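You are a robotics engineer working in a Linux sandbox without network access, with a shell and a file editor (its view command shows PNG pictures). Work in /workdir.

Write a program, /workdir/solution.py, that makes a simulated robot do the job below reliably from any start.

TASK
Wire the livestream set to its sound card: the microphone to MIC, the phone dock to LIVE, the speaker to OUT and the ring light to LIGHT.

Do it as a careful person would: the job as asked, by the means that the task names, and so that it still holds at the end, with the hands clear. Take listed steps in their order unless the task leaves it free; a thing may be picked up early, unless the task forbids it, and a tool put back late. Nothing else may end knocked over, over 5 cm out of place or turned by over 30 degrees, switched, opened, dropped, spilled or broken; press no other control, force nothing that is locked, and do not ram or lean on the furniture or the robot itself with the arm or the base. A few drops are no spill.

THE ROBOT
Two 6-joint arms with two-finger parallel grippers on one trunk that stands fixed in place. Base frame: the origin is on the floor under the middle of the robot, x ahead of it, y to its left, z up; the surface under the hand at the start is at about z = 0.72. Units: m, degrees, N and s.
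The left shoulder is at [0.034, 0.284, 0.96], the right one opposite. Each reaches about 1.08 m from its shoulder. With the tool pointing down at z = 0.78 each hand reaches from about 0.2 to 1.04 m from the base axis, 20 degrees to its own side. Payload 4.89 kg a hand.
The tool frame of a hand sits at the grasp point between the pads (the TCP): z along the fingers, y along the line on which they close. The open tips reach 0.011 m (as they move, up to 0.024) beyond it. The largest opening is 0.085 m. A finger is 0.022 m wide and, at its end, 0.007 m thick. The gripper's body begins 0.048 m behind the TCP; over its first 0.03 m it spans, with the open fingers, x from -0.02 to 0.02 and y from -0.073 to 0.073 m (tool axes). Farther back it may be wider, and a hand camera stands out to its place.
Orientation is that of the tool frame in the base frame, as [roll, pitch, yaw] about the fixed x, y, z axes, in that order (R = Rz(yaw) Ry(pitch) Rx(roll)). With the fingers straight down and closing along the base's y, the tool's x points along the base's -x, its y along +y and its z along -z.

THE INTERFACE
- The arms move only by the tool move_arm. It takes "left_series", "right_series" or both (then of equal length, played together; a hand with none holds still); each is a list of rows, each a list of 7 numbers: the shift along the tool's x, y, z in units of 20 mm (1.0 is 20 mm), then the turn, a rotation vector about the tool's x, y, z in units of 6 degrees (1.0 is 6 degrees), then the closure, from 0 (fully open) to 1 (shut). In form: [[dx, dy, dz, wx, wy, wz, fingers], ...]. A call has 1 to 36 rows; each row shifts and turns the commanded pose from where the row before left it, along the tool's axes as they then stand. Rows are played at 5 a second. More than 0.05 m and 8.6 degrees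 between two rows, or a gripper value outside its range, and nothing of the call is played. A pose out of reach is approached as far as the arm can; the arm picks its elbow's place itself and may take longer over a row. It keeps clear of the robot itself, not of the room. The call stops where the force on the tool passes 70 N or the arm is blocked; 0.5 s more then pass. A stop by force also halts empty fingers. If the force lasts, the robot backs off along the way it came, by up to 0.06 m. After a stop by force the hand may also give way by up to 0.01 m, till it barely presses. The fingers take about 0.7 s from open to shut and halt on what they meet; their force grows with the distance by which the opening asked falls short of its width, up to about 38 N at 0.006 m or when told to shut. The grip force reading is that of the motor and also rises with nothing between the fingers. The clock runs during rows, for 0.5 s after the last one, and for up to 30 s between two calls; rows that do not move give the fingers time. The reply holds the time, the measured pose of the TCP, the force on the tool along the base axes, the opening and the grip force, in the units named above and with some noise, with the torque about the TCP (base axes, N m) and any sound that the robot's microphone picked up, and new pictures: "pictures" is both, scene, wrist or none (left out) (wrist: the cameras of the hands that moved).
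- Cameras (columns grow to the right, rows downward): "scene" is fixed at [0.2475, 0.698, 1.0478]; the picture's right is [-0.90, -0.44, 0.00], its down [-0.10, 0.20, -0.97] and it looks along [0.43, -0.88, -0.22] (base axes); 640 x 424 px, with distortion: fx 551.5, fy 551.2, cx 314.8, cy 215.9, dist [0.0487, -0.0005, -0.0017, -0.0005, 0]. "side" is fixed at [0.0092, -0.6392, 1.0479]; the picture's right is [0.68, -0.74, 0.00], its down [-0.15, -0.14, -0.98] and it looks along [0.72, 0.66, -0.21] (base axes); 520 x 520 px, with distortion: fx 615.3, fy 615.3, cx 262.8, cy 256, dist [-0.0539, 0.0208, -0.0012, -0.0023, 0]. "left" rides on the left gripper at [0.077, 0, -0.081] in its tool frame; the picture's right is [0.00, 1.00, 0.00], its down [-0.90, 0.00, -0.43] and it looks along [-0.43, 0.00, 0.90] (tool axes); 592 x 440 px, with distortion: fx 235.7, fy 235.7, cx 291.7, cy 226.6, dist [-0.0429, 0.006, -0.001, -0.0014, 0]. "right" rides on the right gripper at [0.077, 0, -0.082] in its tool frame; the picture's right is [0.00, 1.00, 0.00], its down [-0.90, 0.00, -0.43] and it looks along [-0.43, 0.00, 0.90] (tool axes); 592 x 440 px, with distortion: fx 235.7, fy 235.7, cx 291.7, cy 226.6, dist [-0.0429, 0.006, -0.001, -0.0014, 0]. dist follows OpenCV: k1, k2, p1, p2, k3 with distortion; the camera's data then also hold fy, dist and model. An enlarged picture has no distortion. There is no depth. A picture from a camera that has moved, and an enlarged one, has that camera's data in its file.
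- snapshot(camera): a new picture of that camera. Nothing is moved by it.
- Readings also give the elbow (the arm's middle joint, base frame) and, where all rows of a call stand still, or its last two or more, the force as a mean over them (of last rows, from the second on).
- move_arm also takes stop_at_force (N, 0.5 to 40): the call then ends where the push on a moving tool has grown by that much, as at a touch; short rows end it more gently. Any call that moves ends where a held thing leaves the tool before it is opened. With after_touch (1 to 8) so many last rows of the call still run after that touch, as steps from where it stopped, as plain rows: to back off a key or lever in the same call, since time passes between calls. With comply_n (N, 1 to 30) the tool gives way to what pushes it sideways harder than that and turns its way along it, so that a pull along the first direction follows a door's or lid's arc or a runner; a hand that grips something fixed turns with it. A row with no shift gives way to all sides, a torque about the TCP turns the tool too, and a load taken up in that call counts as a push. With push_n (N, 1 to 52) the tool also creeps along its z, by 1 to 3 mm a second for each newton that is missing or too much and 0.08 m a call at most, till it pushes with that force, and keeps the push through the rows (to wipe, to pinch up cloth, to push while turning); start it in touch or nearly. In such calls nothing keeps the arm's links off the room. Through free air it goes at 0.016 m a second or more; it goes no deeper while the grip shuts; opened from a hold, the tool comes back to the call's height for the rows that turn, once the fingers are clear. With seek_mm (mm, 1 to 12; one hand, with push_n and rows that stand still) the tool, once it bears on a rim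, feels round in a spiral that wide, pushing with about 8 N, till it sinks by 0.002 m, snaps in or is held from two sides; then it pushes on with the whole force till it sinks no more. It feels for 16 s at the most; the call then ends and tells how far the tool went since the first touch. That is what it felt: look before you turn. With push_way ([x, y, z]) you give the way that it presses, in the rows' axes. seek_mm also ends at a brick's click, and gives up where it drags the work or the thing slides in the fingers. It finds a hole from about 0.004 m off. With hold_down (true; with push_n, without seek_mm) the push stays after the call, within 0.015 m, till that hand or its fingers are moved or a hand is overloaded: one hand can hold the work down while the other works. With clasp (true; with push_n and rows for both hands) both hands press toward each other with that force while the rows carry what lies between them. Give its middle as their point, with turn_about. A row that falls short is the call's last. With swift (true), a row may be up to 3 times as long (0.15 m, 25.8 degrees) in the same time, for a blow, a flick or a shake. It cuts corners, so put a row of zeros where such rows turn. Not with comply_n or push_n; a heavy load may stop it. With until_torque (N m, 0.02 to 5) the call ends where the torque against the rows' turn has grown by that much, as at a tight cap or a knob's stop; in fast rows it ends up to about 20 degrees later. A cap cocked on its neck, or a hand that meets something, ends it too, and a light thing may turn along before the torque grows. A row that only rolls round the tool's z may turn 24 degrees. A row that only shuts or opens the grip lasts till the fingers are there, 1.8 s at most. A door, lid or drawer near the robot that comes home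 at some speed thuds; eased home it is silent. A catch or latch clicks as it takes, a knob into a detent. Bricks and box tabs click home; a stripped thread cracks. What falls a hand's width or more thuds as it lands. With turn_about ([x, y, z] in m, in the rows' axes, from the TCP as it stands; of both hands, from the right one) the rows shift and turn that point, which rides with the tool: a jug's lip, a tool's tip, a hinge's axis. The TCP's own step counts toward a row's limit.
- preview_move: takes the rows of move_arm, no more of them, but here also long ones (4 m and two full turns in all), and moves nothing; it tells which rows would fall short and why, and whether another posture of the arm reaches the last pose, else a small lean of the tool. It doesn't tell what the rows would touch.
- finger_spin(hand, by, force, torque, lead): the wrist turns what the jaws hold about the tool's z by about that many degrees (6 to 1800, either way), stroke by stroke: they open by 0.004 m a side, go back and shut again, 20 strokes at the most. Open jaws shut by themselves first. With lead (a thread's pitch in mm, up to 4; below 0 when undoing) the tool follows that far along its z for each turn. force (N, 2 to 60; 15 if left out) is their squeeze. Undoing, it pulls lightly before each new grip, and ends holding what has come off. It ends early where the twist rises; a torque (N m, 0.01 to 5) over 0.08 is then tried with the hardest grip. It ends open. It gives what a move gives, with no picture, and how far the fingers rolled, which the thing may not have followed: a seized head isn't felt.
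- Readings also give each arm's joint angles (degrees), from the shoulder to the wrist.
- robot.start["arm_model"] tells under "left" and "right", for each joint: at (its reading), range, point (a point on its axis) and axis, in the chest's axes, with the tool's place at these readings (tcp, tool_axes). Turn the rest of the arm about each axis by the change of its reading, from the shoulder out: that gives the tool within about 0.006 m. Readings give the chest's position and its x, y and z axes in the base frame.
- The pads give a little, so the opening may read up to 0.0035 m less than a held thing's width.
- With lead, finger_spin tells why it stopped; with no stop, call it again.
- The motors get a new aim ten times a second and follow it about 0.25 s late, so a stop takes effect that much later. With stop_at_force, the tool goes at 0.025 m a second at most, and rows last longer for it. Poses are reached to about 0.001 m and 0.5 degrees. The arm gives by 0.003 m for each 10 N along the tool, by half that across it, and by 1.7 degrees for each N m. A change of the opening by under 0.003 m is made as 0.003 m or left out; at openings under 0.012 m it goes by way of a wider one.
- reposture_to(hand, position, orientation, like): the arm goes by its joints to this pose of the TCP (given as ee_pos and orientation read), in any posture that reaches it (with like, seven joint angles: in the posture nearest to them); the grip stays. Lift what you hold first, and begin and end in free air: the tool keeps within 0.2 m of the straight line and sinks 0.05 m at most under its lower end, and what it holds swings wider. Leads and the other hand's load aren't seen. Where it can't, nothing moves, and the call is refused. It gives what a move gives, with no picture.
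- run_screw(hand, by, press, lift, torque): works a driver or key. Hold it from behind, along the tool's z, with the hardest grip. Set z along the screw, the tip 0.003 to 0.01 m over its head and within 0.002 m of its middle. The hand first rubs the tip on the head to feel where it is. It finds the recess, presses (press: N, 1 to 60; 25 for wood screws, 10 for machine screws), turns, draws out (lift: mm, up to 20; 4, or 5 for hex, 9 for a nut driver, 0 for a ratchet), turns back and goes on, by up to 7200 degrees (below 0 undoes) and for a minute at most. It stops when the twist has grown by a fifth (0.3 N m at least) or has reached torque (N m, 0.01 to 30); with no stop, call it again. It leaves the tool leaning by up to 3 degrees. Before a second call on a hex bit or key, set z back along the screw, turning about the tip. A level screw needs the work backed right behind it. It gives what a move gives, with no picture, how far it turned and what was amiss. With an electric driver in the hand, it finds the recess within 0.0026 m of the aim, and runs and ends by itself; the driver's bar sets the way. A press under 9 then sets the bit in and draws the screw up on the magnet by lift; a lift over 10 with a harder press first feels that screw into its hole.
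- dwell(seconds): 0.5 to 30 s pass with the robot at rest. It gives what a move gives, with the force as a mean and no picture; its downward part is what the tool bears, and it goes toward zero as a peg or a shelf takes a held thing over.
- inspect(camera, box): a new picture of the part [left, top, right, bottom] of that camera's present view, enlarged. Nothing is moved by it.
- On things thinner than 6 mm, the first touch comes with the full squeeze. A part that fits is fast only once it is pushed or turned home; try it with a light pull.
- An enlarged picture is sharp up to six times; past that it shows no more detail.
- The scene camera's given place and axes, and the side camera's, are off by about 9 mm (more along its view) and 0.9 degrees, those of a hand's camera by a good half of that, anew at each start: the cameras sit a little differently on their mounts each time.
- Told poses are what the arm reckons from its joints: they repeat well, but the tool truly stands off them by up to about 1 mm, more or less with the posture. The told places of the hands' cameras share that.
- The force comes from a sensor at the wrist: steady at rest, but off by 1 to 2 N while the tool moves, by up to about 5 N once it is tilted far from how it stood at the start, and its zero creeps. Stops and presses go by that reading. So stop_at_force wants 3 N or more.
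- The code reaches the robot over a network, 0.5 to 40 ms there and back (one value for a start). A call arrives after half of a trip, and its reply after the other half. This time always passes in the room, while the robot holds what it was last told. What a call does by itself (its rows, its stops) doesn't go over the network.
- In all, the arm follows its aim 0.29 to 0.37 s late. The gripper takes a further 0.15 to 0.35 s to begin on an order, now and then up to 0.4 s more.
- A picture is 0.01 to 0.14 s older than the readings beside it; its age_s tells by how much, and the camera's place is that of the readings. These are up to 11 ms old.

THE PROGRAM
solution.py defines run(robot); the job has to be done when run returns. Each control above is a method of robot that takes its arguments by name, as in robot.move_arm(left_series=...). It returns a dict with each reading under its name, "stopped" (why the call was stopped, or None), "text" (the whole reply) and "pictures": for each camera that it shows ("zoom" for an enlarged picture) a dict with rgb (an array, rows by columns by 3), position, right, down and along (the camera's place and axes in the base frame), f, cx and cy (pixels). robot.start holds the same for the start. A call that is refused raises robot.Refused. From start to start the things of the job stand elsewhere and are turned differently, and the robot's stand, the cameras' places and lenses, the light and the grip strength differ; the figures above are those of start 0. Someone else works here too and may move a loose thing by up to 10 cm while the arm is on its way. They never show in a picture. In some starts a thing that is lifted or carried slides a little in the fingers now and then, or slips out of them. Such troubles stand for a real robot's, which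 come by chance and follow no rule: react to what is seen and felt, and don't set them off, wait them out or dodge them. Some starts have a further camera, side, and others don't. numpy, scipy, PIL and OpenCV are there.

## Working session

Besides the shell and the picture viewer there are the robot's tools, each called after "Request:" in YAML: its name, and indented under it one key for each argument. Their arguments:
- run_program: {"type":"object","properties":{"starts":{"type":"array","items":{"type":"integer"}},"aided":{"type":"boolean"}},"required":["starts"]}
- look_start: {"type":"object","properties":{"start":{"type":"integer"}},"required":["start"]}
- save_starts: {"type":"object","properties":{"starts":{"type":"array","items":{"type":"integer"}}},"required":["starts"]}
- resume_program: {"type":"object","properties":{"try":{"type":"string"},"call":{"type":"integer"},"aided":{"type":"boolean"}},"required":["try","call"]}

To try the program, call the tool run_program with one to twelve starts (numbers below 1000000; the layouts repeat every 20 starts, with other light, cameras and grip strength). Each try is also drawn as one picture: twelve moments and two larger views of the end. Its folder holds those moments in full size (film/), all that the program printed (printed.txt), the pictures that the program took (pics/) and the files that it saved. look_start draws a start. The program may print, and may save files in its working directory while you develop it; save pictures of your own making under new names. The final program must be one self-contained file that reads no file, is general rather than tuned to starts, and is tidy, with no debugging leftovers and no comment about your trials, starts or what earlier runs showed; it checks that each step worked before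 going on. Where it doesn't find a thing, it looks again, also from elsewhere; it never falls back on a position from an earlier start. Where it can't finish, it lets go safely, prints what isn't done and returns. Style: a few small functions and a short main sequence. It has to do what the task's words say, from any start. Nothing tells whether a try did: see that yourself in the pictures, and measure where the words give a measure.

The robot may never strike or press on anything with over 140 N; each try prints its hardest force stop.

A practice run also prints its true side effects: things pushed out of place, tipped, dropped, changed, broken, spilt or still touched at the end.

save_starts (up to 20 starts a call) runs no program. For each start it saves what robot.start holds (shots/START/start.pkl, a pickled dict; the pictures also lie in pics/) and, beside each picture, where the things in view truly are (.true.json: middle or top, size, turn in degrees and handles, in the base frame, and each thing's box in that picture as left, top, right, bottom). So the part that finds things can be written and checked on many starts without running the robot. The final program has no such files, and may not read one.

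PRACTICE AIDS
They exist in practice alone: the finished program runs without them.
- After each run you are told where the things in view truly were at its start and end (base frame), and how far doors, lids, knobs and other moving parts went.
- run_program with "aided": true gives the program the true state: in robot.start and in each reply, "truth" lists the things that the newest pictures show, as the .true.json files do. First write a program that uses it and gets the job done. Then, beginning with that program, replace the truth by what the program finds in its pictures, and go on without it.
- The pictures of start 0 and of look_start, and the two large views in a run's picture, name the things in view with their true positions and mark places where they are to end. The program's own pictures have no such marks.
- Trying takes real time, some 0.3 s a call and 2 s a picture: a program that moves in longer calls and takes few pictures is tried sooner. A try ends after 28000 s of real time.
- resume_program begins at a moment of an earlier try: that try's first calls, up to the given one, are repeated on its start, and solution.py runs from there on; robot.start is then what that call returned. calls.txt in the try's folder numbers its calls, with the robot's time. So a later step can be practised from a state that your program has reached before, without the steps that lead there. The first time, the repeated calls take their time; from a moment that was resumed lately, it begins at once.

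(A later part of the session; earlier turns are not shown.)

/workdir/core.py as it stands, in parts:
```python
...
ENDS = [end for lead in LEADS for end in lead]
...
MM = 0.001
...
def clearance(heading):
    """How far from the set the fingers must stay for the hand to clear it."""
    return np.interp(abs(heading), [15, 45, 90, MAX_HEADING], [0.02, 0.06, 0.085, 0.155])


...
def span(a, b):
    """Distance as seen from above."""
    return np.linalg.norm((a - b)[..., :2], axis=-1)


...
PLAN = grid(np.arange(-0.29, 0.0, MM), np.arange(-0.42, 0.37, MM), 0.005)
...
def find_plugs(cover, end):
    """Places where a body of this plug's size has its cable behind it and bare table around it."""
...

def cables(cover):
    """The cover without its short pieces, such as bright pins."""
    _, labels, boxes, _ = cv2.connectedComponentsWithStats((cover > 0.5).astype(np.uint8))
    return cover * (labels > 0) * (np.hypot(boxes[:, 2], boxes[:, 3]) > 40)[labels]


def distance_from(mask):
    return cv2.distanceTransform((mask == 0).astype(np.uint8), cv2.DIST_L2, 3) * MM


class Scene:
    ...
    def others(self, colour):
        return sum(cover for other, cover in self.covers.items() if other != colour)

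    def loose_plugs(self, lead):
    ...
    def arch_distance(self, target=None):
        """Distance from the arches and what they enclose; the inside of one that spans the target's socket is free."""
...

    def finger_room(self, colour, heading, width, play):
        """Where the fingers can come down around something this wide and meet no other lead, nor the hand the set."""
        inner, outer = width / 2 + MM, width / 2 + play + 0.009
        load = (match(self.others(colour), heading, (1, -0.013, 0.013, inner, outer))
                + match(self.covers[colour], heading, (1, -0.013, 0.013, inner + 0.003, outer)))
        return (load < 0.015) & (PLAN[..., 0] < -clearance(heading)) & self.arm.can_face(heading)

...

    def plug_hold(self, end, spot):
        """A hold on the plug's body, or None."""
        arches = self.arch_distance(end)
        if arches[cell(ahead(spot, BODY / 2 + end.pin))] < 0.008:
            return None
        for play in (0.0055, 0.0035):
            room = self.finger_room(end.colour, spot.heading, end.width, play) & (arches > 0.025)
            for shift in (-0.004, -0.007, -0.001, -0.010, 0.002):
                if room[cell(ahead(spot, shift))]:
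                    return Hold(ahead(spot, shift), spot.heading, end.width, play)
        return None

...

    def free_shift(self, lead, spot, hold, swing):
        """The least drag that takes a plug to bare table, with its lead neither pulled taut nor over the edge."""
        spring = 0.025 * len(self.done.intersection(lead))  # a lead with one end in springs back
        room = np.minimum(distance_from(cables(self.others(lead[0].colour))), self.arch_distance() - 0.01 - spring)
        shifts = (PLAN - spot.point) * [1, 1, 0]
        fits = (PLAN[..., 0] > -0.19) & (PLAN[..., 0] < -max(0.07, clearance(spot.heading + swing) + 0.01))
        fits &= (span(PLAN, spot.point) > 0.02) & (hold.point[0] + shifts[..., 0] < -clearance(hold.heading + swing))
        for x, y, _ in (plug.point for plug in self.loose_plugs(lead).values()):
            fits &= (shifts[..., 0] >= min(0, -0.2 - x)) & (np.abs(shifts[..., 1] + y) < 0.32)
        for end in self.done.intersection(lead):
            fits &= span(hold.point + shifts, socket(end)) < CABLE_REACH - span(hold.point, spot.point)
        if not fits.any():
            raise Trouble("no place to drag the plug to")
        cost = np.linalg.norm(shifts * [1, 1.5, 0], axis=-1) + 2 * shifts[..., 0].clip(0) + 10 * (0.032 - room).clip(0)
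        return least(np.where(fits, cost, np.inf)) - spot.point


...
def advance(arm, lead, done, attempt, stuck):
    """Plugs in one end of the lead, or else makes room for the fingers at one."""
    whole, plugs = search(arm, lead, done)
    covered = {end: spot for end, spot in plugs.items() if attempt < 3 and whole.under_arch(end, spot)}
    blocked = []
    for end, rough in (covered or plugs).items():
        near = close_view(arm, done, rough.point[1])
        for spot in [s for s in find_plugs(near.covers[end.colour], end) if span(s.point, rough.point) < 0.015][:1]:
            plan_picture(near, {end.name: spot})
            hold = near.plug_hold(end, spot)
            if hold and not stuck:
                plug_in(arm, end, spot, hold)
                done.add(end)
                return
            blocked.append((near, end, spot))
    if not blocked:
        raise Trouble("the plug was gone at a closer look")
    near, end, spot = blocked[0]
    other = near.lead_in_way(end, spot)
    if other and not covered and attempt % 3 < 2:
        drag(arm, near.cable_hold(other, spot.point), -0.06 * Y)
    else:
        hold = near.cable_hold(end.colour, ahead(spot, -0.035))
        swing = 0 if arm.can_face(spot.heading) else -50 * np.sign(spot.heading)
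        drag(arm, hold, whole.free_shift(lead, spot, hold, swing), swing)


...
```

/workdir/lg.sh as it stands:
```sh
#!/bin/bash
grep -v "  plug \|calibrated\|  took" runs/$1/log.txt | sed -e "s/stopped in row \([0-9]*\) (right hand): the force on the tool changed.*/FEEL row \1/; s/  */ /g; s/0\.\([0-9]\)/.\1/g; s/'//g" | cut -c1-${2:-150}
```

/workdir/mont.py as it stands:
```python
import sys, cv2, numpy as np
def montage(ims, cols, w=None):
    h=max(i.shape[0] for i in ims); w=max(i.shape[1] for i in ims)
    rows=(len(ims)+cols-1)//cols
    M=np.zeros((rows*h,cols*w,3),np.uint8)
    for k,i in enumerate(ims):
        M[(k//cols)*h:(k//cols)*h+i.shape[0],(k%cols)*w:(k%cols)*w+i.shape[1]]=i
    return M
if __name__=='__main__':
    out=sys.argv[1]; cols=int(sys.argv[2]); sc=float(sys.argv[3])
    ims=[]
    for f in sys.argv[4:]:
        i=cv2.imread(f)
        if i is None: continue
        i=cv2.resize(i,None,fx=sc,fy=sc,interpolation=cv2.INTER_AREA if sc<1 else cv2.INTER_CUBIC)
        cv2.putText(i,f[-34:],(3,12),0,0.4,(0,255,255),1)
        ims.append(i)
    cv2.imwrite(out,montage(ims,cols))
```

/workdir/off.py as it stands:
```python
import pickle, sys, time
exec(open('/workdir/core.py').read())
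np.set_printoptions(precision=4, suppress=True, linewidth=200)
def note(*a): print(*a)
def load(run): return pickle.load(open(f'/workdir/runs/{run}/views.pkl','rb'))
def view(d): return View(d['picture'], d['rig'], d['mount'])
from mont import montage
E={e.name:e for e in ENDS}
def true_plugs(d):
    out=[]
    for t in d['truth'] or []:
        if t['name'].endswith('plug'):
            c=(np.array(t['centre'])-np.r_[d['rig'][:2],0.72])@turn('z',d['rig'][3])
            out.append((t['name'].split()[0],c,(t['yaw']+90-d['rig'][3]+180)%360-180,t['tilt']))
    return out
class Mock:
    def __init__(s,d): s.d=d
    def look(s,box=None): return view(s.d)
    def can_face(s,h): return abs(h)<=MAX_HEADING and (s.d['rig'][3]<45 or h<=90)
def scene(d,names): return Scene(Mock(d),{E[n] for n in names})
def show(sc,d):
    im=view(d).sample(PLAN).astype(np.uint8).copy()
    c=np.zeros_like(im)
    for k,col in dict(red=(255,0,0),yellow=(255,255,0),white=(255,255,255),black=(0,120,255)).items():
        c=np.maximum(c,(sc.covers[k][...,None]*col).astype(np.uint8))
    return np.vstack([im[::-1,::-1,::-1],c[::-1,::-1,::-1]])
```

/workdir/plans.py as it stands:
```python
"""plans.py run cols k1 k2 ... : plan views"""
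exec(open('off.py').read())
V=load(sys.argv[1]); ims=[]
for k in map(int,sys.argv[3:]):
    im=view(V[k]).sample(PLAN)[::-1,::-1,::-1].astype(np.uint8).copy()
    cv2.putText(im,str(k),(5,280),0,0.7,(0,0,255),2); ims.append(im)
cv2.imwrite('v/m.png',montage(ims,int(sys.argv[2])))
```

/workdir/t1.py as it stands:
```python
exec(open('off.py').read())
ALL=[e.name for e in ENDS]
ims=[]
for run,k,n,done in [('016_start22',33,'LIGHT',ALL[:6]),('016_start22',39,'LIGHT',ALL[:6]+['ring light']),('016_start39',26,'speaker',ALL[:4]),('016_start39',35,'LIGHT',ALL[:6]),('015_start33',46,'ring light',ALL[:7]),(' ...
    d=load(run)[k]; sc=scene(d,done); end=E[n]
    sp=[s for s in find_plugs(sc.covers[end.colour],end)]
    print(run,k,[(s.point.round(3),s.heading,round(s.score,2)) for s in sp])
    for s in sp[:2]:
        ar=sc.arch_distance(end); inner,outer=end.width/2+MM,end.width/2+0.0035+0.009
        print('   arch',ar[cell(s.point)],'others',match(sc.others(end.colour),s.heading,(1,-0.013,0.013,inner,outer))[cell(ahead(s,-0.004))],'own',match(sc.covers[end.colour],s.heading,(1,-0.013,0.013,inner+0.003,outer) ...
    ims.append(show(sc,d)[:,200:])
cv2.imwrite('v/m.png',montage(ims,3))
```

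View /workdir/v/m.png

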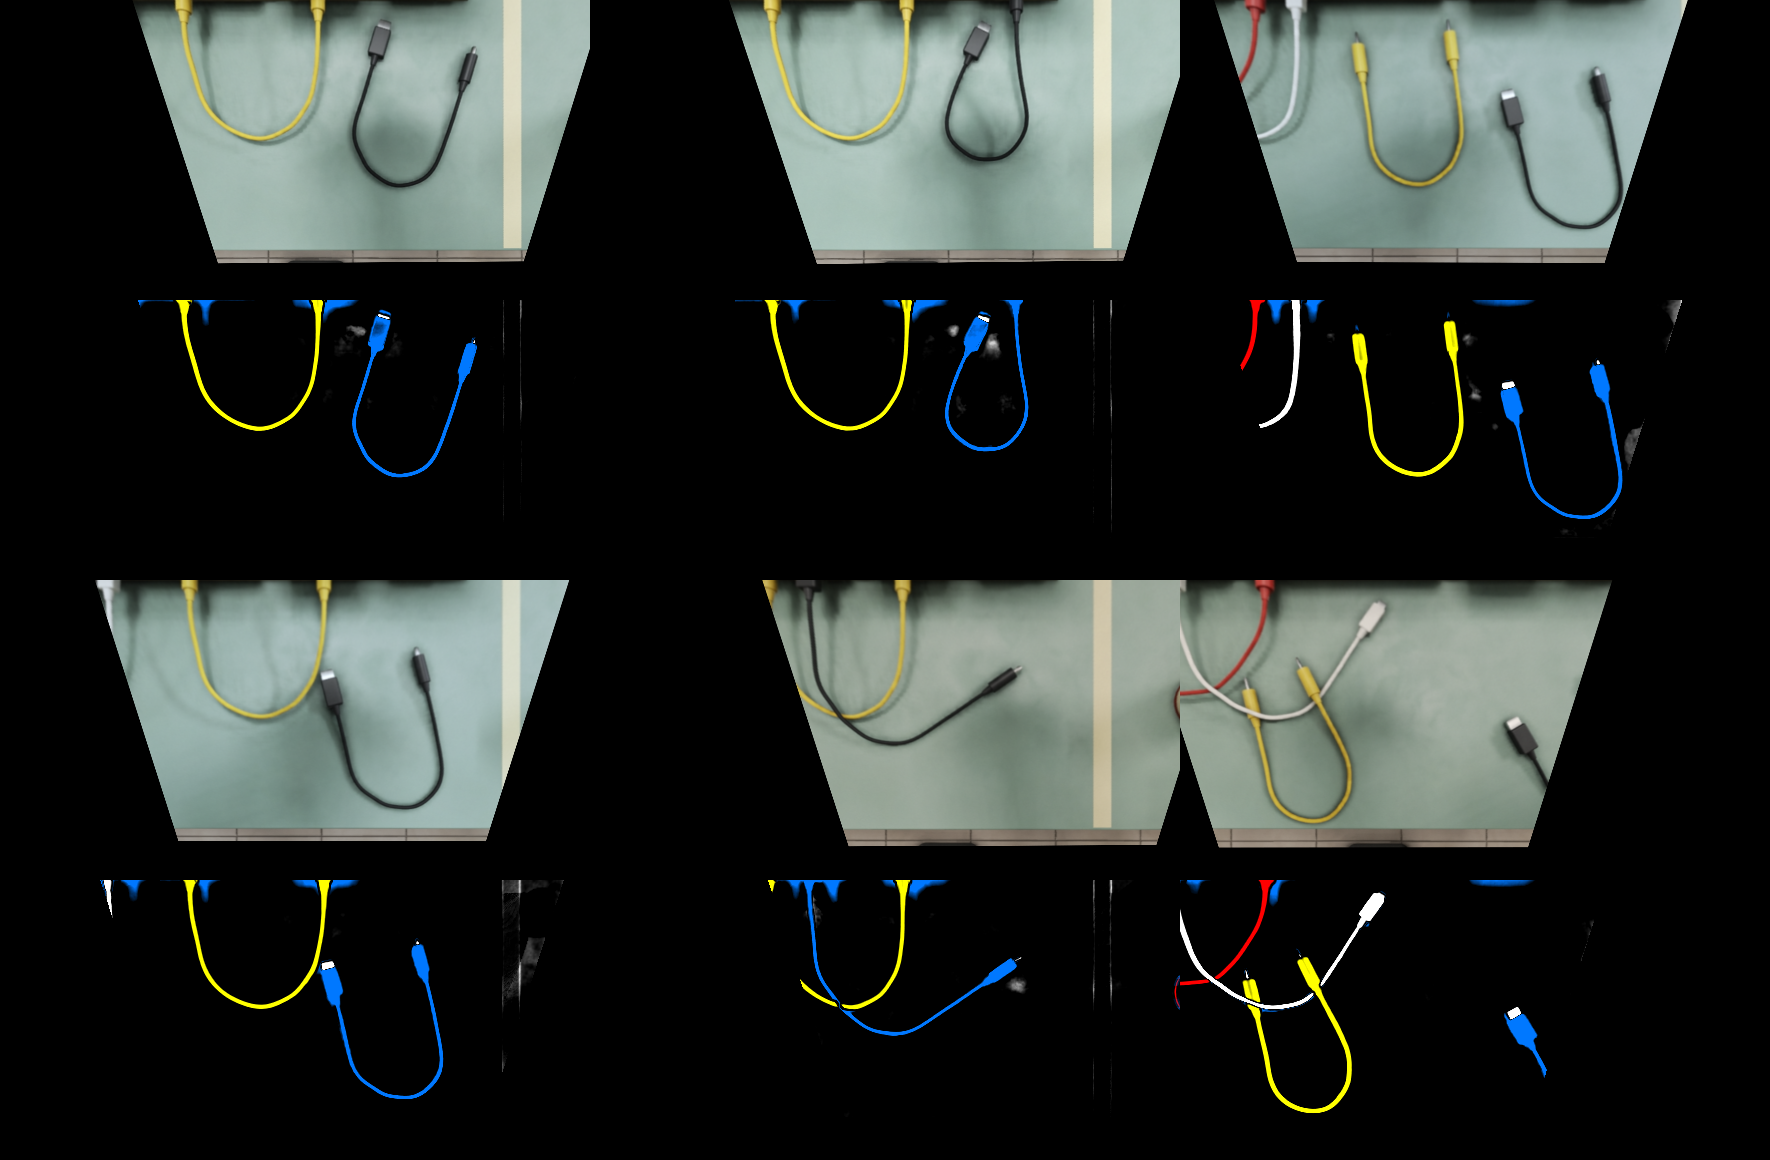

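```bash
cd /workdir && python3 - <<'E'
s=open('core.py').read()
def rep(a,b):
    global s
    assert s.count(a)==1,(s.count(a),a)
    s=s.replace(a,b)
rep('''def cables(cover):
    """The cover without its short pieces, such as bright pins."""
''','''def cables(cover, shortest=0.04):
    """The cover without its short pieces, such as bright pins and glints on the table."""
''')
rep("(np.hypot(boxes[:, 2], boxes[:, 3]) > 40)[labels]","(np.hypot(boxes[:, 2], boxes[:, 3]) * MM > shortest)[labels]")
rep('''        return sum(cover for other, cover in self.covers.items() if other != colour)
''','''        return cables(sum(cover for other, cover in self.covers.items() if other != colour), 0.028)
''')
rep("def finger_room(self, colour, heading, width, play):","def finger_room(self, colour, heading, width, play, attempt=0):")
rep("(load < 0.015) &","(load < 0.015 * 1.4 ** attempt) &")
rep('''    def plug_hold(self, end, spot):
        """A hold on the plug's body, or None."""''','''    def plug_hold(self, end, spot, attempt):
        """A hold on the plug's body, or None. Later attempts put up with more clutter."""''')
rep("end.width, play) & (arches > 0.025)","end.width, play, attempt) & (arches > 0.025)")
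rep('''    def free_shift(self, lead, spot, hold, swing):
        """The least drag that takes a plug to bare table, with its lead neither pulled taut nor over the edge."""
        spring = 0.025 * len(self.done.intersection(lead))  # a lead with one end in springs back
        room = np.minimum(distance_from(cables(self.others(lead[0].colour))), self.arch_distance() - 0.01 - spring)
''','''    def free_shift(self, lead, spot, hold, swing, attempt):
        """A drag that takes a plug to bare table, with its lead neither pulled taut nor over the edge."""
        spring = 0.025 * len(self.done.intersection(lead))  # a lead with one end in springs back
        room = np.minimum(distance_from(self.others(lead[0].colour)), self.arch_distance() - 0.01 - spring)
''')
rep('''        fits &= (span(PLAN, spot.point) > 0.02) & (hold.point[0] + shifts[..., 0] < -clearance(hold.heading + swing))
''','''        fits &= hold.point[0] + shifts[..., 0] < -clearance(hold.heading + swing)
''')
rep('''        cost = np.linalg.norm(shifts * [1, 1.5, 0], axis=-1) + 2 * shifts[..., 0].clip(0) + 10 * (0.032 - room).clip(0)
''','''        length, wanted = span(PLAN, spot.point), min(0.02 + spring + 0.008 * attempt, 0.08)
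        cost = length + 0.4 * np.abs(shifts[..., 1]) + 2 * shifts[..., 0].clip(0)
        cost += 5 * (wanted - length).clip(0) + 10 * (0.032 - room).clip(0)
''')
rep("hold = near.plug_hold(end, spot)","hold = near.plug_hold(end, spot, attempt)")
rep("whole.free_shift(lead, spot, hold, swing)","whole.free_shift(lead, spot, hold, swing, attempt)")
open('core.py','w').write(s)
E
sed -i 's/sc.plug_hold(end,s)/sc.plug_hold(end,s,0)/' t1.py; python3 t1.py; python3 plans.py 016_start46 2 25 28 31 33 36 41
```

```text
016_start22 33 [(array([-0.044, -0.209,  0.   ]), np.int64(-15), np.float64(0.78)), (array([-0.069, -0.298,  0.   ]), np.int64(-15), np.float64(0.69))]
   arch 0.05634505 others -2.6553515e-18 own -3.5299565e-17 0.02 Hold(point=array([-0.0479, -0.208 ,  0.    ]), heading=np.int64(-15), width=0.017, play=0.0055)
   arch 0.14325023 others 1.36557436e-17 own 4.2901957e-17 0.02 Hold(point=array([-0.0729, -0.297 ,  0.    ]), heading=np.int64(-15), width=0.017, play=0.0055)
016_start22 39 [(array([-0.045, -0.216,  0.   ]), np.int64(-25), np.float64(0.87))]
   arch 0.063985065 others -1.6687239e-17 own -8.176069e-18 0.03333333333333333 Hold(point=array([-0.0486, -0.2143,  0.    ]), heading=np.int64(-25), width=0.017, play=0.0055)
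016_start39 26 [(array([-0.059, -0.01 ,  0.   ]), np.int64(10), np.float64(0.91)), (array([-0.047, -0.101,  0.   ]), np.int64(10), np.float64(0.89))]
   arch 0.053480044 others -9.134405e-18 own -4.025319e-19 0.02 Hold(point=array([-0.0629, -0.0107,  0.    ]), heading=np.int64(10), width=0.012, play=0.0055)
   arch 0.13847521 others -3.3580692e-18 own 8.2347114e-17 0.02 Hold(point=array([-0.0509, -0.1017,  0.    ]), heading=np.int64(10), width=0.012, play=0.0055)
016_start39 35 [(array([-0.113, -0.162,  0.   ]), np.int64(15), np.float64(0.86)), (array([-0.09 , -0.251,  0.   ]), np.int64(15), np.float64(0.77))]
   arch 0.021080203 others 0.00011411376 own -2.480728e-17 0.02 None
   arch 0.09782443 others 7.735521e-18 own 5.4817243e-17 0.02 Hold(point=array([-0.0939, -0.252 ,  0.    ]), heading=np.int64(15), width=0.017, play=0.0055)
015_start33 46 [(array([-0.101, -0.243,  0.   ]), np.int64(-55), np.float64(0.92)), (array([-0.016, -0.045,  0.   ]), np.int64(95), np.float64(0.51)), (array([-0.016, -0.163,  0.   ]), np.int64(100), np.float64(0.51))]
   arch 0.099320136 others 3.7587434e-18 own 2.1345958e-17 0.06555555555555556 Hold(point=array([-0.1033, -0.2397,  0.    ]), heading=np.int64(-55), width=0.012, play=0.0055)
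   arch 0.0 others 0.0 own 0.07809277 0.09277777777777778 None
015_start33 27 [(array([-0.037, -0.023,  0.   ]), np.int64(-35), np.float64(0.92)), (array([-0.025,  0.174,  0.   ]), np.int64(10), np.float64(0.58))]
   arch 0.10123014 others -8.71788e-18 own -5.0593685e-17 0.04666666666666666 None
   arch 0.0 others -6.757663e-18 own 2.842171e-17 0.02 None
```

View /workdir/v/m.png

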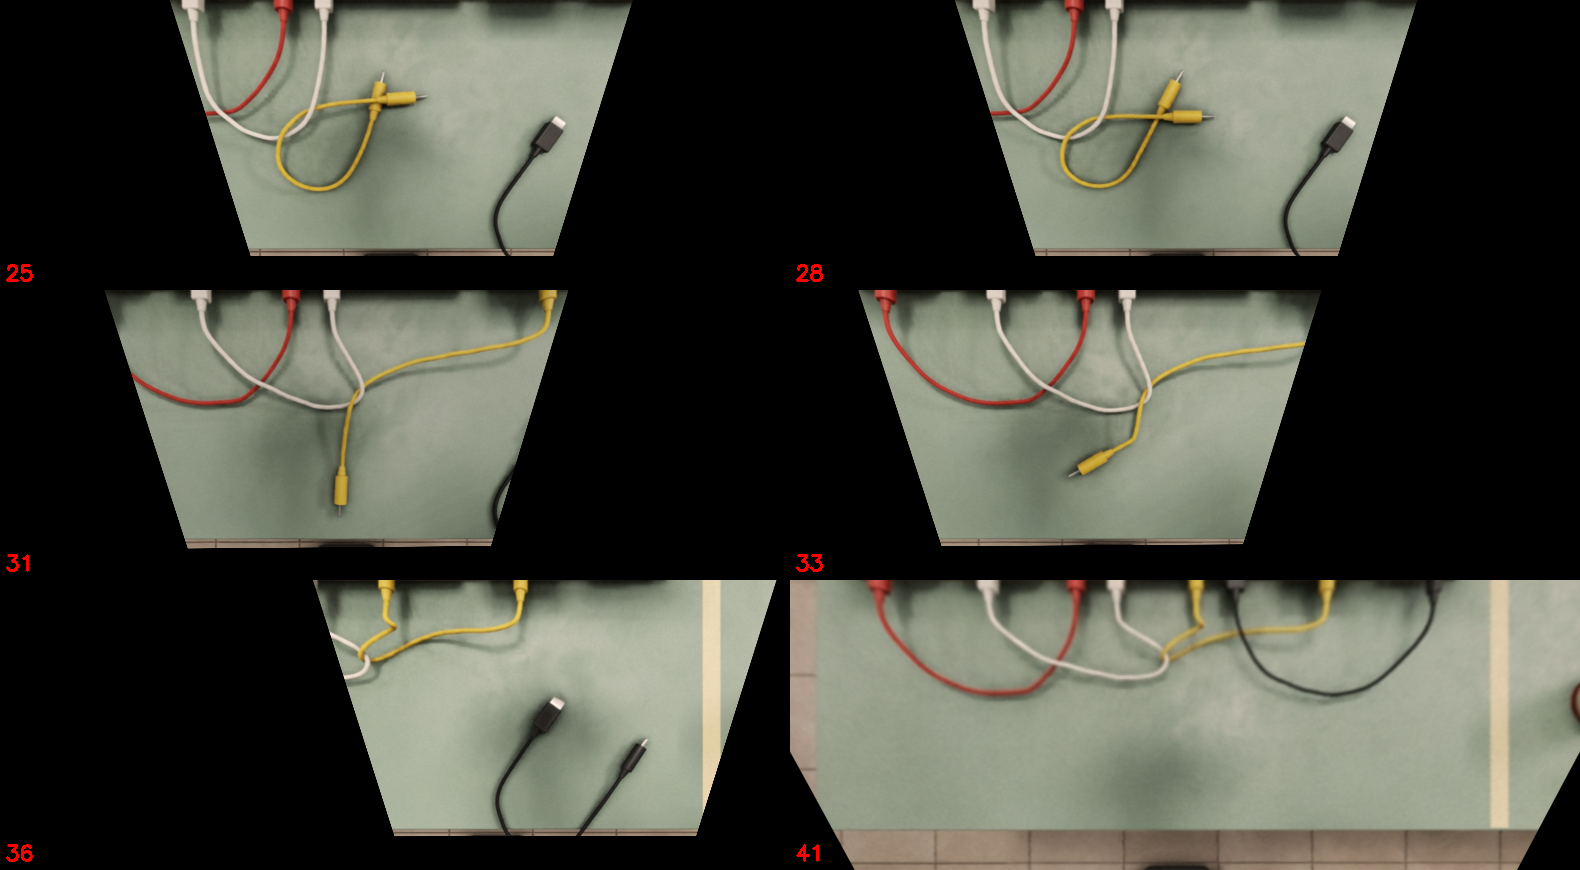

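```bash
cd /workdir && cat core.py debug.py > solution.py && python3 -c "import solution"; rm -f log.txt
```

```text
(no output)
```

Request:
run_program:
  starts: [42,27,30,32,34,36,37,20]
  aided: true

```text
start 42: the program ran to its end; ended at 387 s after 284 calls; force stops 0; side effects: none; picture: runs/017_start42/film.png
truly, at the start (base frame, m): red lead middle [0.533, 0.232, 0.723]; red plug middle [0.642, 0.229, 0.727], turned -117.0 degrees; red plug middle [0.601, 0.147, 0.727], turned -116.0 degrees; white lead middle [0.57, 0.081, 0.723]; white plug middle [0.668, 0.095, 0.725], turned -110.0 degrees; white plug middle [0.636, 0.008, 0.725], turned -110.0 degrees; yellow lead middle [0.545, -0.034, 0.723]; yellow plug middle [0.645, -0.051, 0.726], turned -126.0 degrees; yellow plug middle [0.59, -0.125, 0.726], turned -126.0 degrees; black lead middle [0.605, -0.24, 0.723]; black plug middle [0.703, -0.221, 0.725], turned -107.0 degrees; black plug middle [0.677, -0.309, 0.726], turned -106.0 degrees; shadow drum middle [0.62, -0.455, 0.759], turned -90.0 degrees; phin leaflet middle [0.934, -0.01, 0.853], turned 90.0 degrees; electric candle middle [0.575, -0.54, 0.762], turned -90.0 degrees
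truly, at the end (base frame, m): red lead middle [0.655, 0.151, 0.745]; red plug middle [0.743, 0.24, 0.756], turned -90.0 degrees; red plug middle [0.742, 0.062, 0.756], turned -90.0 degrees; white lead middle [0.646, 0.084, 0.746]; white plug middle [0.731, 0.142, 0.756], turned -90.0 degrees; white plug middle [0.731, 0.026, 0.756], turned -90.0 degrees; yellow lead middle [0.647, -0.106, 0.743]; yellow plug middle [0.735, -0.046, 0.756], turned -90.0 degrees; yellow plug middle [0.735, -0.165, 0.756], turned -90.0 degrees; black lead middle [0.655, -0.171, 0.748]; black plug middle [0.732, -0.082, 0.756], turned -89.0 degrees; black plug middle [0.733, -0.262, 0.756], turned -90.0 degrees; phin leaflet middle [0.934, -0.01, 0.853], turned 90.0 degrees
All four leads are plugged in.

start 27: the program ran to its end; ended at 438 s after 310 calls; force stops 0; side effects: none; picture: runs/017_start27/film.png
truly, at the start (base frame, m): red lead middle [0.586, 0.235, 0.723]; red plug middle [0.648, 0.325, 0.727], turned -59.0 degrees; red plug middle [0.695, 0.246, 0.727], turned -59.0 degrees; white lead middle [0.606, 0.022, 0.723]; white plug middle [0.689, 0.075, 0.725], turned -86.0 degrees; white plug middle [0.696, -0.017, 0.725], turned -86.0 degrees; yellow lead middle [0.552, 0.025, 0.724]; yellow plug middle [0.655, 0.025, 0.726], turned -115.0 degrees; yellow plug middle [0.613, -0.056, 0.726], turned -116.0 degrees; black lead middle [0.601, -0.237, 0.723]; black plug middle [0.683, -0.181, 0.725], turned -83.0 degrees; black plug middle [0.694, -0.272, 0.726], turned -83.0 degrees; shadow drum middle [0.62, -0.405, 0.759], turned -90.0 degrees; electric candle middle [0.575, -0.49, 0.762], turned -90.0 degrees
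truly, at the end (base frame, m): red lead middle [0.655, 0.201, 0.745]; red plug middle [0.742, 0.29, 0.756], turned -90.0 degrees; red plug middle [0.743, 0.112, 0.756], turned -90.0 degrees; white lead middle [0.646, 0.134, 0.745]; white plug middle [0.731, 0.192, 0.756], turned -90.0 degrees; white plug middle [0.731, 0.076, 0.756], turned -90.0 degrees; yellow lead middle [0.647, -0.055, 0.743]; yellow plug middle [0.735, 0.004, 0.756], turned -90.0 degrees; yellow plug middle [0.735, -0.115, 0.756], turned -90.0 degrees; black lead middle [0.655, -0.121, 0.748]; black plug middle [0.732, -0.032, 0.756], turned -90.0 degrees; black plug middle [0.732, -0.212, 0.756], turned -90.0 degrees; phin leaflet middle [0.934, 0.04, 0.853], turned 90.0 degrees
All four leads are plugged in.

start 30: the program ran to its end; ended at 401 s after 287 calls; force stops 0; side effects: none; picture: runs/017_start30/film.png
truly, at the start (base frame, m): red lead middle [0.531, 0.162, 0.723]; red plug middle [0.635, 0.196, 0.727], turned -97.0 degrees; red plug middle [0.623, 0.105, 0.727], turned -97.0 degrees; white lead middle [0.61, 0.0, 0.723]; white plug middle [0.698, 0.045, 0.725], turned -91.0 degrees; white plug middle [0.696, -0.047, 0.725], turned -91.0 degrees; yellow lead middle [0.549, -0.021, 0.724]; yellow plug middle [0.64, 0.025, 0.726], turned -89.0 degrees; yellow plug middle [0.64, -0.067, 0.726], turned -90.0 degrees; black lead middle [0.554, -0.217, 0.723]; black plug middle [0.628, -0.149, 0.725], turned -75.0 degrees; black plug middle [0.652, -0.238, 0.726], turned -75.0 degrees; shadow drum middle [0.62, -0.405, 0.759], turned -90.0 degrees; electric candle middle [0.575, -0.49, 0.762], turned -90.0 degrees
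truly, at the end (base frame, m): red lead middle [0.654, 0.201, 0.745]; red plug middle [0.742, 0.29, 0.756], turned -90.0 degrees; red plug middle [0.742, 0.112, 0.756], turned -90.0 degrees; white lead middle [0.646, 0.134, 0.746]; white plug middle [0.731, 0.192, 0.756], turned -90.0 degrees; white plug middle [0.731, 0.076, 0.756], turned -90.0 degrees; yellow lead middle [0.647, -0.056, 0.743]; yellow plug middle [0.735, 0.004, 0.756], turned -90.0 degrees; yellow plug middle [0.735, -0.115, 0.756], turned -90.0 degrees; black lead middle [0.655, -0.121, 0.747]; black plug middle [0.732, -0.032, 0.756], turned -89.0 degrees; black plug middle [0.733, -0.212, 0.756], turned -89.0 degrees; phin leaflet middle [0.934, 0.04, 0.853], turned 90.0 degrees
All four leads are plugged in.

start 32: the program ran to its end; ended at 380 s after 292 calls; force stops 0; side effects: none; picture: runs/017_start32/film.png
truly, at the start (base frame, m): red lead middle [0.577, 0.244, 0.723]; red plug middle [0.683, 0.269, 0.727], turned -102.0 degrees; red plug middle [0.665, 0.178, 0.727], turned -102.0 degrees; white lead middle [0.617, 0.011, 0.723]; white plug middle [0.698, 0.067, 0.725], turned -83.0 degrees; white plug middle [0.709, -0.024, 0.725], turned -83.0 degrees; yellow lead middle [0.604, -0.098, 0.723]; yellow plug middle [0.701, -0.067, 0.726], turned -99.0 degrees; yellow plug middle [0.687, -0.158, 0.726], turned -99.0 degrees; black lead middle [0.505, -0.229, 0.723]; black plug middle [0.582, -0.166, 0.725], turned -78.0 degrees; black plug middle [0.601, -0.256, 0.726], turned -78.0 degrees; shadow drum middle [0.62, -0.455, 0.759], turned -90.0 degrees; electric candle middle [0.575, -0.54, 0.762], turned -90.0 degrees; green lantern roof middle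 [0.755, -0.555, 0.741], turned -90.0 degrees
truly, at the end (base frame, m): red lead middle [0.656, 0.151, 0.744]; red plug middle [0.743, 0.24, 0.756], turned -90.0 degrees; red plug middle [0.743, 0.062, 0.756], turned -90.0 degrees; white lead middle [0.646, 0.084, 0.746]; white plug middle [0.731, 0.142, 0.756], turned -90.0 degrees; white plug middle [0.731, 0.026, 0.756], turned -90.0 degrees; yellow lead middle [0.647, -0.106, 0.743]; yellow plug middle [0.735, -0.046, 0.756], turned -90.0 degrees; yellow plug middle [0.735, -0.165, 0.756], turned -90.0 degrees; black lead middle [0.655, -0.171, 0.748]; black plug middle [0.732, -0.082, 0.756], turned -89.0 degrees; black plug middle [0.733, -0.262, 0.756], turned -91.0 degrees; phin leaflet middle [0.934, -0.01, 0.853], turned 90.0 degrees
All four leads are plugged in.

start 34: the program ran to its end; ended at 389 s after 282 calls; force stops 0; side effects: none; picture: runs/017_start34/film.png
truly, at the start (base frame, m): red lead middle [0.546, 0.222, 0.723]; red plug middle [0.648, 0.261, 0.727], turned -94.0 degrees; red plug middle [0.641, 0.169, 0.727], turned -94.0 degrees; white lead middle [0.584, 0.034, 0.723]; white plug middle [0.65, 0.107, 0.725], turned -70.0 degrees; white plug middle [0.681, 0.021, 0.725], turned -70.0 degrees; yellow lead middle [0.553, -0.11, 0.723]; yellow plug middle [0.642, -0.064, 0.726], turned -87.0 degrees; yellow plug middle [0.646, -0.156, 0.726], turned -87.0 degrees; black lead middle [0.482, -0.229, 0.721]; black plug middle [0.561, -0.168, 0.725], turned -80.0 degrees; black plug middle [0.577, -0.258, 0.726], turned -80.0 degrees; shadow drum middle [0.62, -0.455, 0.759], turned -90.0 degrees
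truly, at the end (base frame, m): red lead middle [0.656, 0.151, 0.745]; red plug middle [0.743, 0.24, 0.756], turned -90.0 degrees; red plug middle [0.743, 0.062, 0.756], turned -90.0 degrees; white lead middle [0.646, 0.084, 0.746]; white plug middle [0.731, 0.142, 0.756], turned -90.0 degrees; white plug middle [0.731, 0.026, 0.756], turned -90.0 degrees; yellow lead middle [0.647, -0.103, 0.744]; yellow plug middle [0.735, -0.046, 0.756], turned -90.0 degrees; yellow plug middle [0.735, -0.165, 0.756], turned -90.0 degrees; black lead middle [0.655, -0.171, 0.748]; black plug middle [0.732, -0.082, 0.756], turned -89.0 degrees; black plug middle [0.733, -0.262, 0.756], turned -90.0 degrees; phin leaflet middle [0.934, -0.01, 0.853], turned 90.0 degrees
All four leads are plugged in.

start 36: the program ran to its end; ended at 539 s after 385 calls; force stops 0; side effects: none; picture: runs/017_start36/film.png
truly, at the start (base frame, m): red lead middle [0.52, 0.21, 0.723]; red plug middle [0.621, 0.251, 0.727], turned -93.0 degrees; red plug middle [0.616, 0.16, 0.727], turned -93.0 degrees; white lead middle [0.607, 0.126, 0.728]; white plug middle [0.698, 0.16, 0.725], turned -97.0 degrees; white plug middle [0.688, 0.069, 0.725], turned -96.0 degrees; yellow lead middle [0.522, 0.003, 0.723]; yellow plug middle [0.611, 0.052, 0.726], turned -88.0 degrees; yellow plug middle [0.615, -0.04, 0.726], turned -88.0 degrees; black lead middle [0.55, -0.19, 0.723]; black plug middle [0.65, -0.18, 0.725], turned -112.0 degrees; black plug middle [0.616, -0.266, 0.726], turned -112.0 degrees; shadow drum middle [0.62, -0.455, 0.759], turned -90.0 degrees; electric candle middle [0.575, -0.54, 0.762], turned -90.0 degrees; green lantern roof middle [0.755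, -0.555, 0.741], turned -90.0 degrees
truly, at the end (base frame, m): red lead middle [0.656, 0.152, 0.745]; red plug middle [0.743, 0.24, 0.756], turned -90.0 degrees; red plug middle [0.743, 0.062, 0.756], turned -90.0 degrees; white lead middle [0.646, 0.086, 0.751]; white plug middle [0.731, 0.142, 0.756], turned -90.0 degrees; white plug middle [0.731, 0.026, 0.756], turned -90.0 degrees; yellow lead middle [0.647, -0.106, 0.744]; yellow plug middle [0.735, -0.046, 0.756], turned -90.0 degrees; yellow plug middle [0.735, -0.165, 0.756], turned -90.0 degrees; black lead middle [0.655, -0.171, 0.748]; black plug middle [0.732, -0.082, 0.756], turned -90.0 degrees; black plug middle [0.733, -0.262, 0.756], turned -90.0 degrees; phin leaflet middle [0.934, -0.01, 0.853], turned 90.0 degrees
white lead: the lead caught while it was dragged
white lead: the lead caught while it was dragged
All four leads are plugged in.

start 37: the program ran to its end; ended at 360 s after 271 calls; force stops 0; side effects: none; picture: runs/017_start37/film.png
truly, at the start (base frame, m): red lead middle [0.537, 0.151, 0.723]; red plug middle [0.623, 0.218, 0.727], turned -77.0 degrees; red plug middle [0.643, 0.128, 0.727], turned -77.0 degrees; white lead middle [0.536, -0.028, 0.723]; white plug middle [0.591, 0.054, 0.725], turned -62.0 degrees; white plug middle [0.635, -0.027, 0.725], turned -62.0 degrees; yellow lead middle [0.602, -0.134, 0.723]; yellow plug middle [0.701, -0.115, 0.726], turned -106.0 degrees; yellow plug middle [0.676, -0.203, 0.726], turned -106.0 degrees; black lead middle [0.568, -0.301, 0.723]; black plug middle [0.659, -0.258, 0.725], turned -92.0 degrees; black plug middle [0.655, -0.35, 0.726], turned -92.0 degrees; shadow drum middle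 [0.62, -0.505, 0.759], turned -90.0 degrees
truly, at the end (base frame, m): red lead middle [0.655, 0.101, 0.745]; red plug middle [0.743, 0.19, 0.756], turned -90.0 degrees; red plug middle [0.742, 0.012, 0.756], turned -90.0 degrees; white lead middle [0.646, 0.034, 0.746]; white plug middle [0.731, 0.092, 0.756], turned -90.0 degrees; white plug middle [0.731, -0.024, 0.756], turned -90.0 degrees; yellow lead middle [0.647, -0.156, 0.743]; yellow plug middle [0.735, -0.096, 0.756], turned -90.0 degrees; yellow plug middle [0.735, -0.215, 0.756], turned -90.0 degrees; black lead middle [0.655, -0.221, 0.748]; black plug middle [0.732, -0.132, 0.756], turned -90.0 degrees; black plug middle [0.733, -0.312, 0.756], turned -90.0 degrees; phin leaflet middle [0.934, -0.06, 0.853], turned 90.0 degrees
All four leads are plugged in.

start 20: the program ran to its end; ended at 664 s after 447 calls; force stops 0; side effects: none; picture: runs/017_start20/film.png
truly, at the start (base frame, m): red lead middle [0.495, 0.179, 0.723]; red plug middle [0.592, 0.228, 0.727], turned -88.0 degrees; red plug middle [0.595, 0.137, 0.727], turned -88.0 degrees; white lead middle [0.562, 0.047, 0.723]; white plug middle [0.643, 0.103, 0.725], turned -83.0 degrees; white plug middle [0.654, 0.011, 0.725], turned -83.0 degrees; yellow lead middle [0.588, -0.061, 0.723]; yellow plug middle [0.69, -0.071, 0.726], turned -122.0 degrees; yellow plug middle [0.641, -0.148, 0.726], turned -122.0 degrees; black lead middle [0.601, -0.312, 0.723]; black plug middle [0.676, -0.246, 0.725], turned -76.0 degrees; black plug middle [0.698, -0.335, 0.726], turned -76.0 degrees; shadow drum middle [0.62, -0.455, 0.759], turned -90.0 degrees; electric candle middle [0.575, -0.54, 0.762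], turned -90.0 degrees; green lantern roof middle [0.755, -0.555, 0.741], turned -90.0 degrees; sweets tray leaflet middle [0.934, -0.45, 0.853], turned 90.0 degrees
truly, at the end (base frame, m): red lead middle [0.656, 0.151, 0.745]; red plug middle [0.743, 0.24, 0.756], turned -90.0 degrees; red plug middle [0.743, 0.062, 0.756], turned -90.0 degrees; white lead middle [0.646, 0.084, 0.746]; white plug middle [0.731, 0.142, 0.756], turned -90.0 degrees; white plug middle [0.731, 0.026, 0.756], turned -90.0 degrees; yellow lead middle [0.647, -0.106, 0.744]; yellow plug middle [0.735, -0.046, 0.756], turned -90.0 degrees; yellow plug middle [0.735, -0.165, 0.756], turned -90.0 degrees; black lead middle [0.654, -0.171, 0.748]; black plug middle [0.732, -0.082, 0.756], turned -89.0 degrees; black plug middle [0.732, -0.262, 0.756], turned -91.0 degrees; phin leaflet middle [0.934, -0.01, 0.853], turned 90.0 degrees
black lead: the fingers closed to 0.0122 m instead of 0.017 m
black lead: the fingers closed to 0.0122 m instead of 0.017 m
black lead: the fingers closed to 0.0122 m instead of 0.017 m
black lead: the fingers closed to 0.0122 m instead of 0.017 m
black lead: the fingers closed to 0.0122 m instead of 0.017 m
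black lead: the fingers closed to 0.0122 m instead of 0.017 m
black lead: the fingers closed to 0.0122 m instead of 0.017 m
black lead: the fingers closed to 0.0122 m instead of 0.017 m
black lead: the fingers closed to 0.0122 m instead of 0.017 m
All four leads are plugged in.
```

```bash
cd /workdir && for s in 20 36; do echo == $s; ./lg.sh 017_start$s 130 | grep -v "SNAP" | sed -n '5,200p' | grep -v "  hold" | cut -c1-120 | head -48; done; for s in 42 27 30 32 34 37; do ./lg.sh 017_start$s 130 | grep "drag\|VERD"; done
```

```text
== 20
[ 20] sees {dock: ([-.1, .112], 5, .66)}
[ 20] drag [-.135 .109 0. ] 5 by [-.047 0. 0. ] 0
[ 22] sees {dock: ([-.145, .116], 15, .86)}
[ 22] hold dock [-.1489 .115 0. ] 15 .014 .0055
[ 25] sees {LIVE: ([-.082, .026], -35, .86)}
[ 25] hold LIVE [-.0853 .0283 0. ] -35 .014 .0055
[ 28] sees {speaker: ([-.107, -.135], -30, .95)}
[ 28] hold speaker [-.1105 -.133 0. ] -30 .012 .0055
[ 31] sees {OUT: ([-.052, -.061], 5, .93)}
[ 31] hold OUT [-.056 -.0613 0. ] 5 .012 .0055
[ 34] sees {LIGHT: ([-.048, -.326], 15, .7)}
[ 34] hold LIGHT [-.0519 -.327 0. ] 15 .017 .0055
[ 34] TROUBLE the fingers closed to .0122 m instead of .017 m
[ 36] sees {LIGHT: ([-.048, -.324], 20, .69)}
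[ 36] hold LIGHT [-.0518 -.3254 0. ] 20 .017 .0055
[ 36] TROUBLE the fingers closed to .0122 m instead of .017 m
[ 38] sees {LIGHT: ([-.048, -.324], 20, .68)}
[ 38] hold LIGHT [-.0518 -.3254 0. ] 20 .017 .0055
[ 38] TROUBLE the fingers closed to .0122 m instead of .017 m
[ 40] sees {LIGHT: ([-.048, -.324], 20, .69)}
[ 41] sees {ring light: ([-.07, -.237], 15, .65)}
[ 41] drag [-.081 -.336 0. ] 15 by [-.044 .004 0. ] 0
[ 43] sees {LIGHT: ([-.086, -.326], 10, .72)}
[ 43] hold LIGHT [-.0899 -.3267 0. ] 10 .017 .0055
[ 43] TROUBLE the fingers closed to .0122 m instead of .017 m
[ 45] sees {LIGHT: ([-.086, -.325], 10, .72)}
[ 45] hold LIGHT [-.0899 -.3257 0. ] 10 .017 .0055
[ 45] TROUBLE the fingers closed to .0122 m instead of .017 m
[ 47] sees {LIGHT: ([-.086, -.325], 10, .71)}
[ 47] hold LIGHT [-.0899 -.3257 0. ] 10 .017 .0055
[ 47] TROUBLE the fingers closed to .0122 m instead of .017 m
[ 49] sees {LIGHT: ([-.086, -.324], 10, .72)}
[ 50] sees {ring light: ([-.071, -.237], 10, .68)}
[ 50] drag [-.12 -.33 0. ] 5 by [-.076 .004 0. ] 0
[ 52] sees {LIGHT: ([-.155, -.333], -10, .77)}
[ 52] hold LIGHT [-.1589 -.3323 0. ] -10 .017 .0055
[ 52] TROUBLE the fingers closed to .0122 m instead of .017 m
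[ 54] sees {LIGHT: ([-.155, -.332], -10, .76)}
[ 54] hold LIGHT [-.1589 -.3313 0. ] -10 .017 .0055
[ 54] TROUBLE the fingers closed to .0122 m instead of .017 m
[ 56] sees {LIGHT: ([-.155, -.331], -10, .78)}
[ 56] hold LIGHT [-.1589 -.3303 0. ] -10 .017 .0055
[ 56] TROUBLE the fingers closed to .0122 m instead of .017 m
[ 58] sees {LIGHT: ([-.155, -.33], -10, .78)}
[ 59] sees {ring light: ([-.108, -.246], -10, .65)}
[ 59] drag [-.19 -.324 0. ] -15 by [-.035 .072 0. ] 0
[ 62] sees {LIGHT: ([-.14, -.242], -45, .9)}
[ 62] hold LIGHT [-.1428 -.2392 0. ] -45 .017 .0055
== 36
[ 18] hold MIC [-.1278 .1478 0. ] -45 .015 .0055
[ 21] sees {LIVE: ([-.056, .08], -10, .59)}
[ 21] drag [-.118 .087 0. ] -5 by [-.016 -.03 0. ] 0
[ 21] stop in call 117 FEEL row 1
[ 21] TROUBLE the lead caught while it was dragged
[ 23] sees {dock: ([-.04, .168], 5, .94)}
[ 23] hold dock [-.044 .1677 0. ] 5 .014 .0055
[ 26] sees {LIVE: ([-.067, .061], -10, .88)}
[ 26] drag [-.106 .07 0. ] -5 by [-.034 -.051 0. ] 0
[ 26] stop in call 160 FEEL row 6
[ 26] TROUBLE the lead caught while it was dragged
[ 28] sees {LIVE: ([-.121, .018], -50, .85)}
[ 28] drag [-.157 .019 0. ] -25 by [-0. -.06 -0. ] 0
[ 30] sees {LIVE: ([-.12, .019], -50, .84)}
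[ 30] hold LIVE [-.1226 .0221 0. ] -50 .014 .0055
[ 33] sees {speaker: ([-.135, -.071], 10, .92)}
[ 34] sees {OUT: ([-.135, -.05], -25, .95)}
[ 34] drag [-.169 -.077 0. ] 15 by [-.02 0. 0. ] 0
[ 36] sees {speaker: ([-.155, -.069], 15, .98)}
[ 36] hold speaker [-.1589 -.07 0. ] 15 .012 .0055
[ 39] sees {OUT: ([-.117, -.035], 45, .97)}
[ 39] hold OUT [-.1198 -.0378 0. ] 45 .012 .0055
[ 42] sees {LIGHT: ([-.096, -.168], -20, .92)}
[ 42] drag [-.136 -.153 0. ] -25 by [-.018 -.026 0. ] 0
[ 44] sees {LIGHT: ([-.115, -.196], -25, .94)}
[ 44] hold LIGHT [-.1186 -.1943 0. ] -25 .017 .0055
[ 47] sees {ring light: ([-.124, -.249], -65, .93)}
[ 47] hold ring light [-.1257 -.2454 0. ] -65 .012 .0055
[ 49] press dock
[ 49] push FAIL peak 28 -2:6 -2:12 -2:20 -1:28
[ 49] press LIVE
[ 49] push FAIL peak 29 -2:9 -2:16 -2:24 -1:29
[ 49] VERDICT r:microphone(1) r:MIC(1) w:dock(-11) w:LIVE(-11) y:OUT(-7) y:speaker(-7) b:LIGHT(-10) b:ring light(-9)
[ 20] drag [-.141 .129 0. ] -25 by [-.044 -.032 0. ] 0
[ 39] VERDICT r:microphone(1) r:MIC(0) w:dock(-11) w:LIVE(-11) y:OUT(-7) y:speaker(-7) b:LIGHT(-10) b:ring light(-9)
[ 23] drag [-.072 -.02 0. ] -45 by [-.053 0. 0. ] 0
[ 28] drag [-.154 .059 0. ] -5 by [-.013 -.057 0. ] 0
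[ 41] VERDICT r:microphone(-0) r:MIC(1) w:dock(-11) w:LIVE(-11) y:OUT(-7) y:speaker(-7) b:LIGHT(-10) b:ring light(-10)
[ 26] drag [-.137 .016 0. ] 15 by [-.013 -.018 0. ] 0
[ 39] VERDICT r:microphone(0) r:MIC(0) w:dock(-11) w:LIVE(-11) y:OUT(-7) y:speaker(-7) b:LIGHT(-10) b:ring light(-9)
[ 20] drag [-.095 .072 0. ] 5 by [-.026 -.028 0. ] 0
[ 39] VERDICT r:microphone(-0) r:MIC(-0) w:dock(-12) w:LIVE(-12) y:OUT(-8) y:speaker(-8) b:LIGHT(-11) b:ring light(-10)
[ 20] drag [-.129 .104 0. ] 15 by [-.058 -.006 0. ] 0
[ 39] VERDICT r:microphone(2) r:MIC(2) w:dock(-10) w:LIVE(-10) y:OUT(-6) y:speaker(-7) b:LIGHT(-9) b:ring light(-9)
[ 37] VERDICT r:microphone(1) r:MIC(-0) w:dock(-11) w:LIVE(-11) y:OUT(-7) y:speaker(-7) b:LIGHT(-10) b:ring light(-9)
```

```bash
cd /workdir && cat > t2.py <<'E'
exec(open('off.py').read())
ALL=[e.name for e in ENDS]
V=load('017_start20'); ims=[]
for k in (32,33,50,61):
    d=V[k]; sc=scene(d,ALL[:6])
    print(k,d['tag'],[(n,c.round(3),round(h)) for n,c,h,t in true_plugs(d) if n=='black'])
    for n in ALL[6:]:
        print('  ',n,[(s.point.round(3)[:2],int(s.heading),round(float(s.score),2)) for s in find_plugs(sc.covers['black'],E[n])])
    ims.append(show(sc,d)[:,400:])
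cv2.imwrite('v/m.png',cv2.resize(montage(ims,4),None,fx=1.1,fy=1.1))
E
python3 t2.py; cp v/m.png v/m1.png; python3 plans.py 017_start36 2 13 16 20 22 25 27; cp v/m.png v/m2.png
```

```text
32  [('black', array([-0.067, -0.236,  0.005]), 14), ('black', array([-0.045, -0.325,  0.006]), 14)]
   LIGHT [(array([-0.049, -0.326]), 15, 0.89), (array([-0.071, -0.236]), 15, 0.8)]
   ring light [(array([-0.048, -0.328]), 10, 0.6), (array([-0.072, -0.233]), 20, 0.58), (array([-0.016, -0.149]), -100, 0.58)]
33 close [('black', array([-0.067, -0.236,  0.005]), 14), ('black', array([-0.045, -0.325,  0.006]), 14)]
   LIGHT [(array([-0.07 , -0.237]), 15, 0.91), (array([-0.048, -0.326]), 15, 0.7)]
   ring light [(array([-0.048, -0.326]), 15, 0.89), (array([-0.015, -0.155]), 95, 0.58), (array([-0.071, -0.24 ]), 10, 0.57), (array([-0.067, -0.333]), -155, 0.5)]
50  [('black', array([-0.105, -0.247,  0.005]), -9), ('black', array([-0.153, -0.334,  0.006]), -11)]
   LIGHT [(array([-0.156, -0.331]), -10, 0.83), (array([-0.108, -0.246]), -10, 0.81)]
   ring light [(array([-0.108, -0.242]), 0, 0.57), (array([-0.156, -0.334]), -15, 0.55), (array([-0.015, -0.147]), -100, 0.55), (array([-0.175, -0.327]), -10, 0.52)]
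61 close [('black', array([-0.137, -0.245,  0.005]), -43), ('black', array([-0.186, -0.27 ,  0.006]), -20)]
   LIGHT [(array([-0.14 , -0.242]), -45, 0.9), (array([-0.189, -0.267]), -15, 0.77)]
   ring light [(array([-0.189, -0.268]), -20, 0.85), (array([-0.141, -0.243]), -45, 0.6), (array([-0.016, -0.164]), 100, 0.56)]
```

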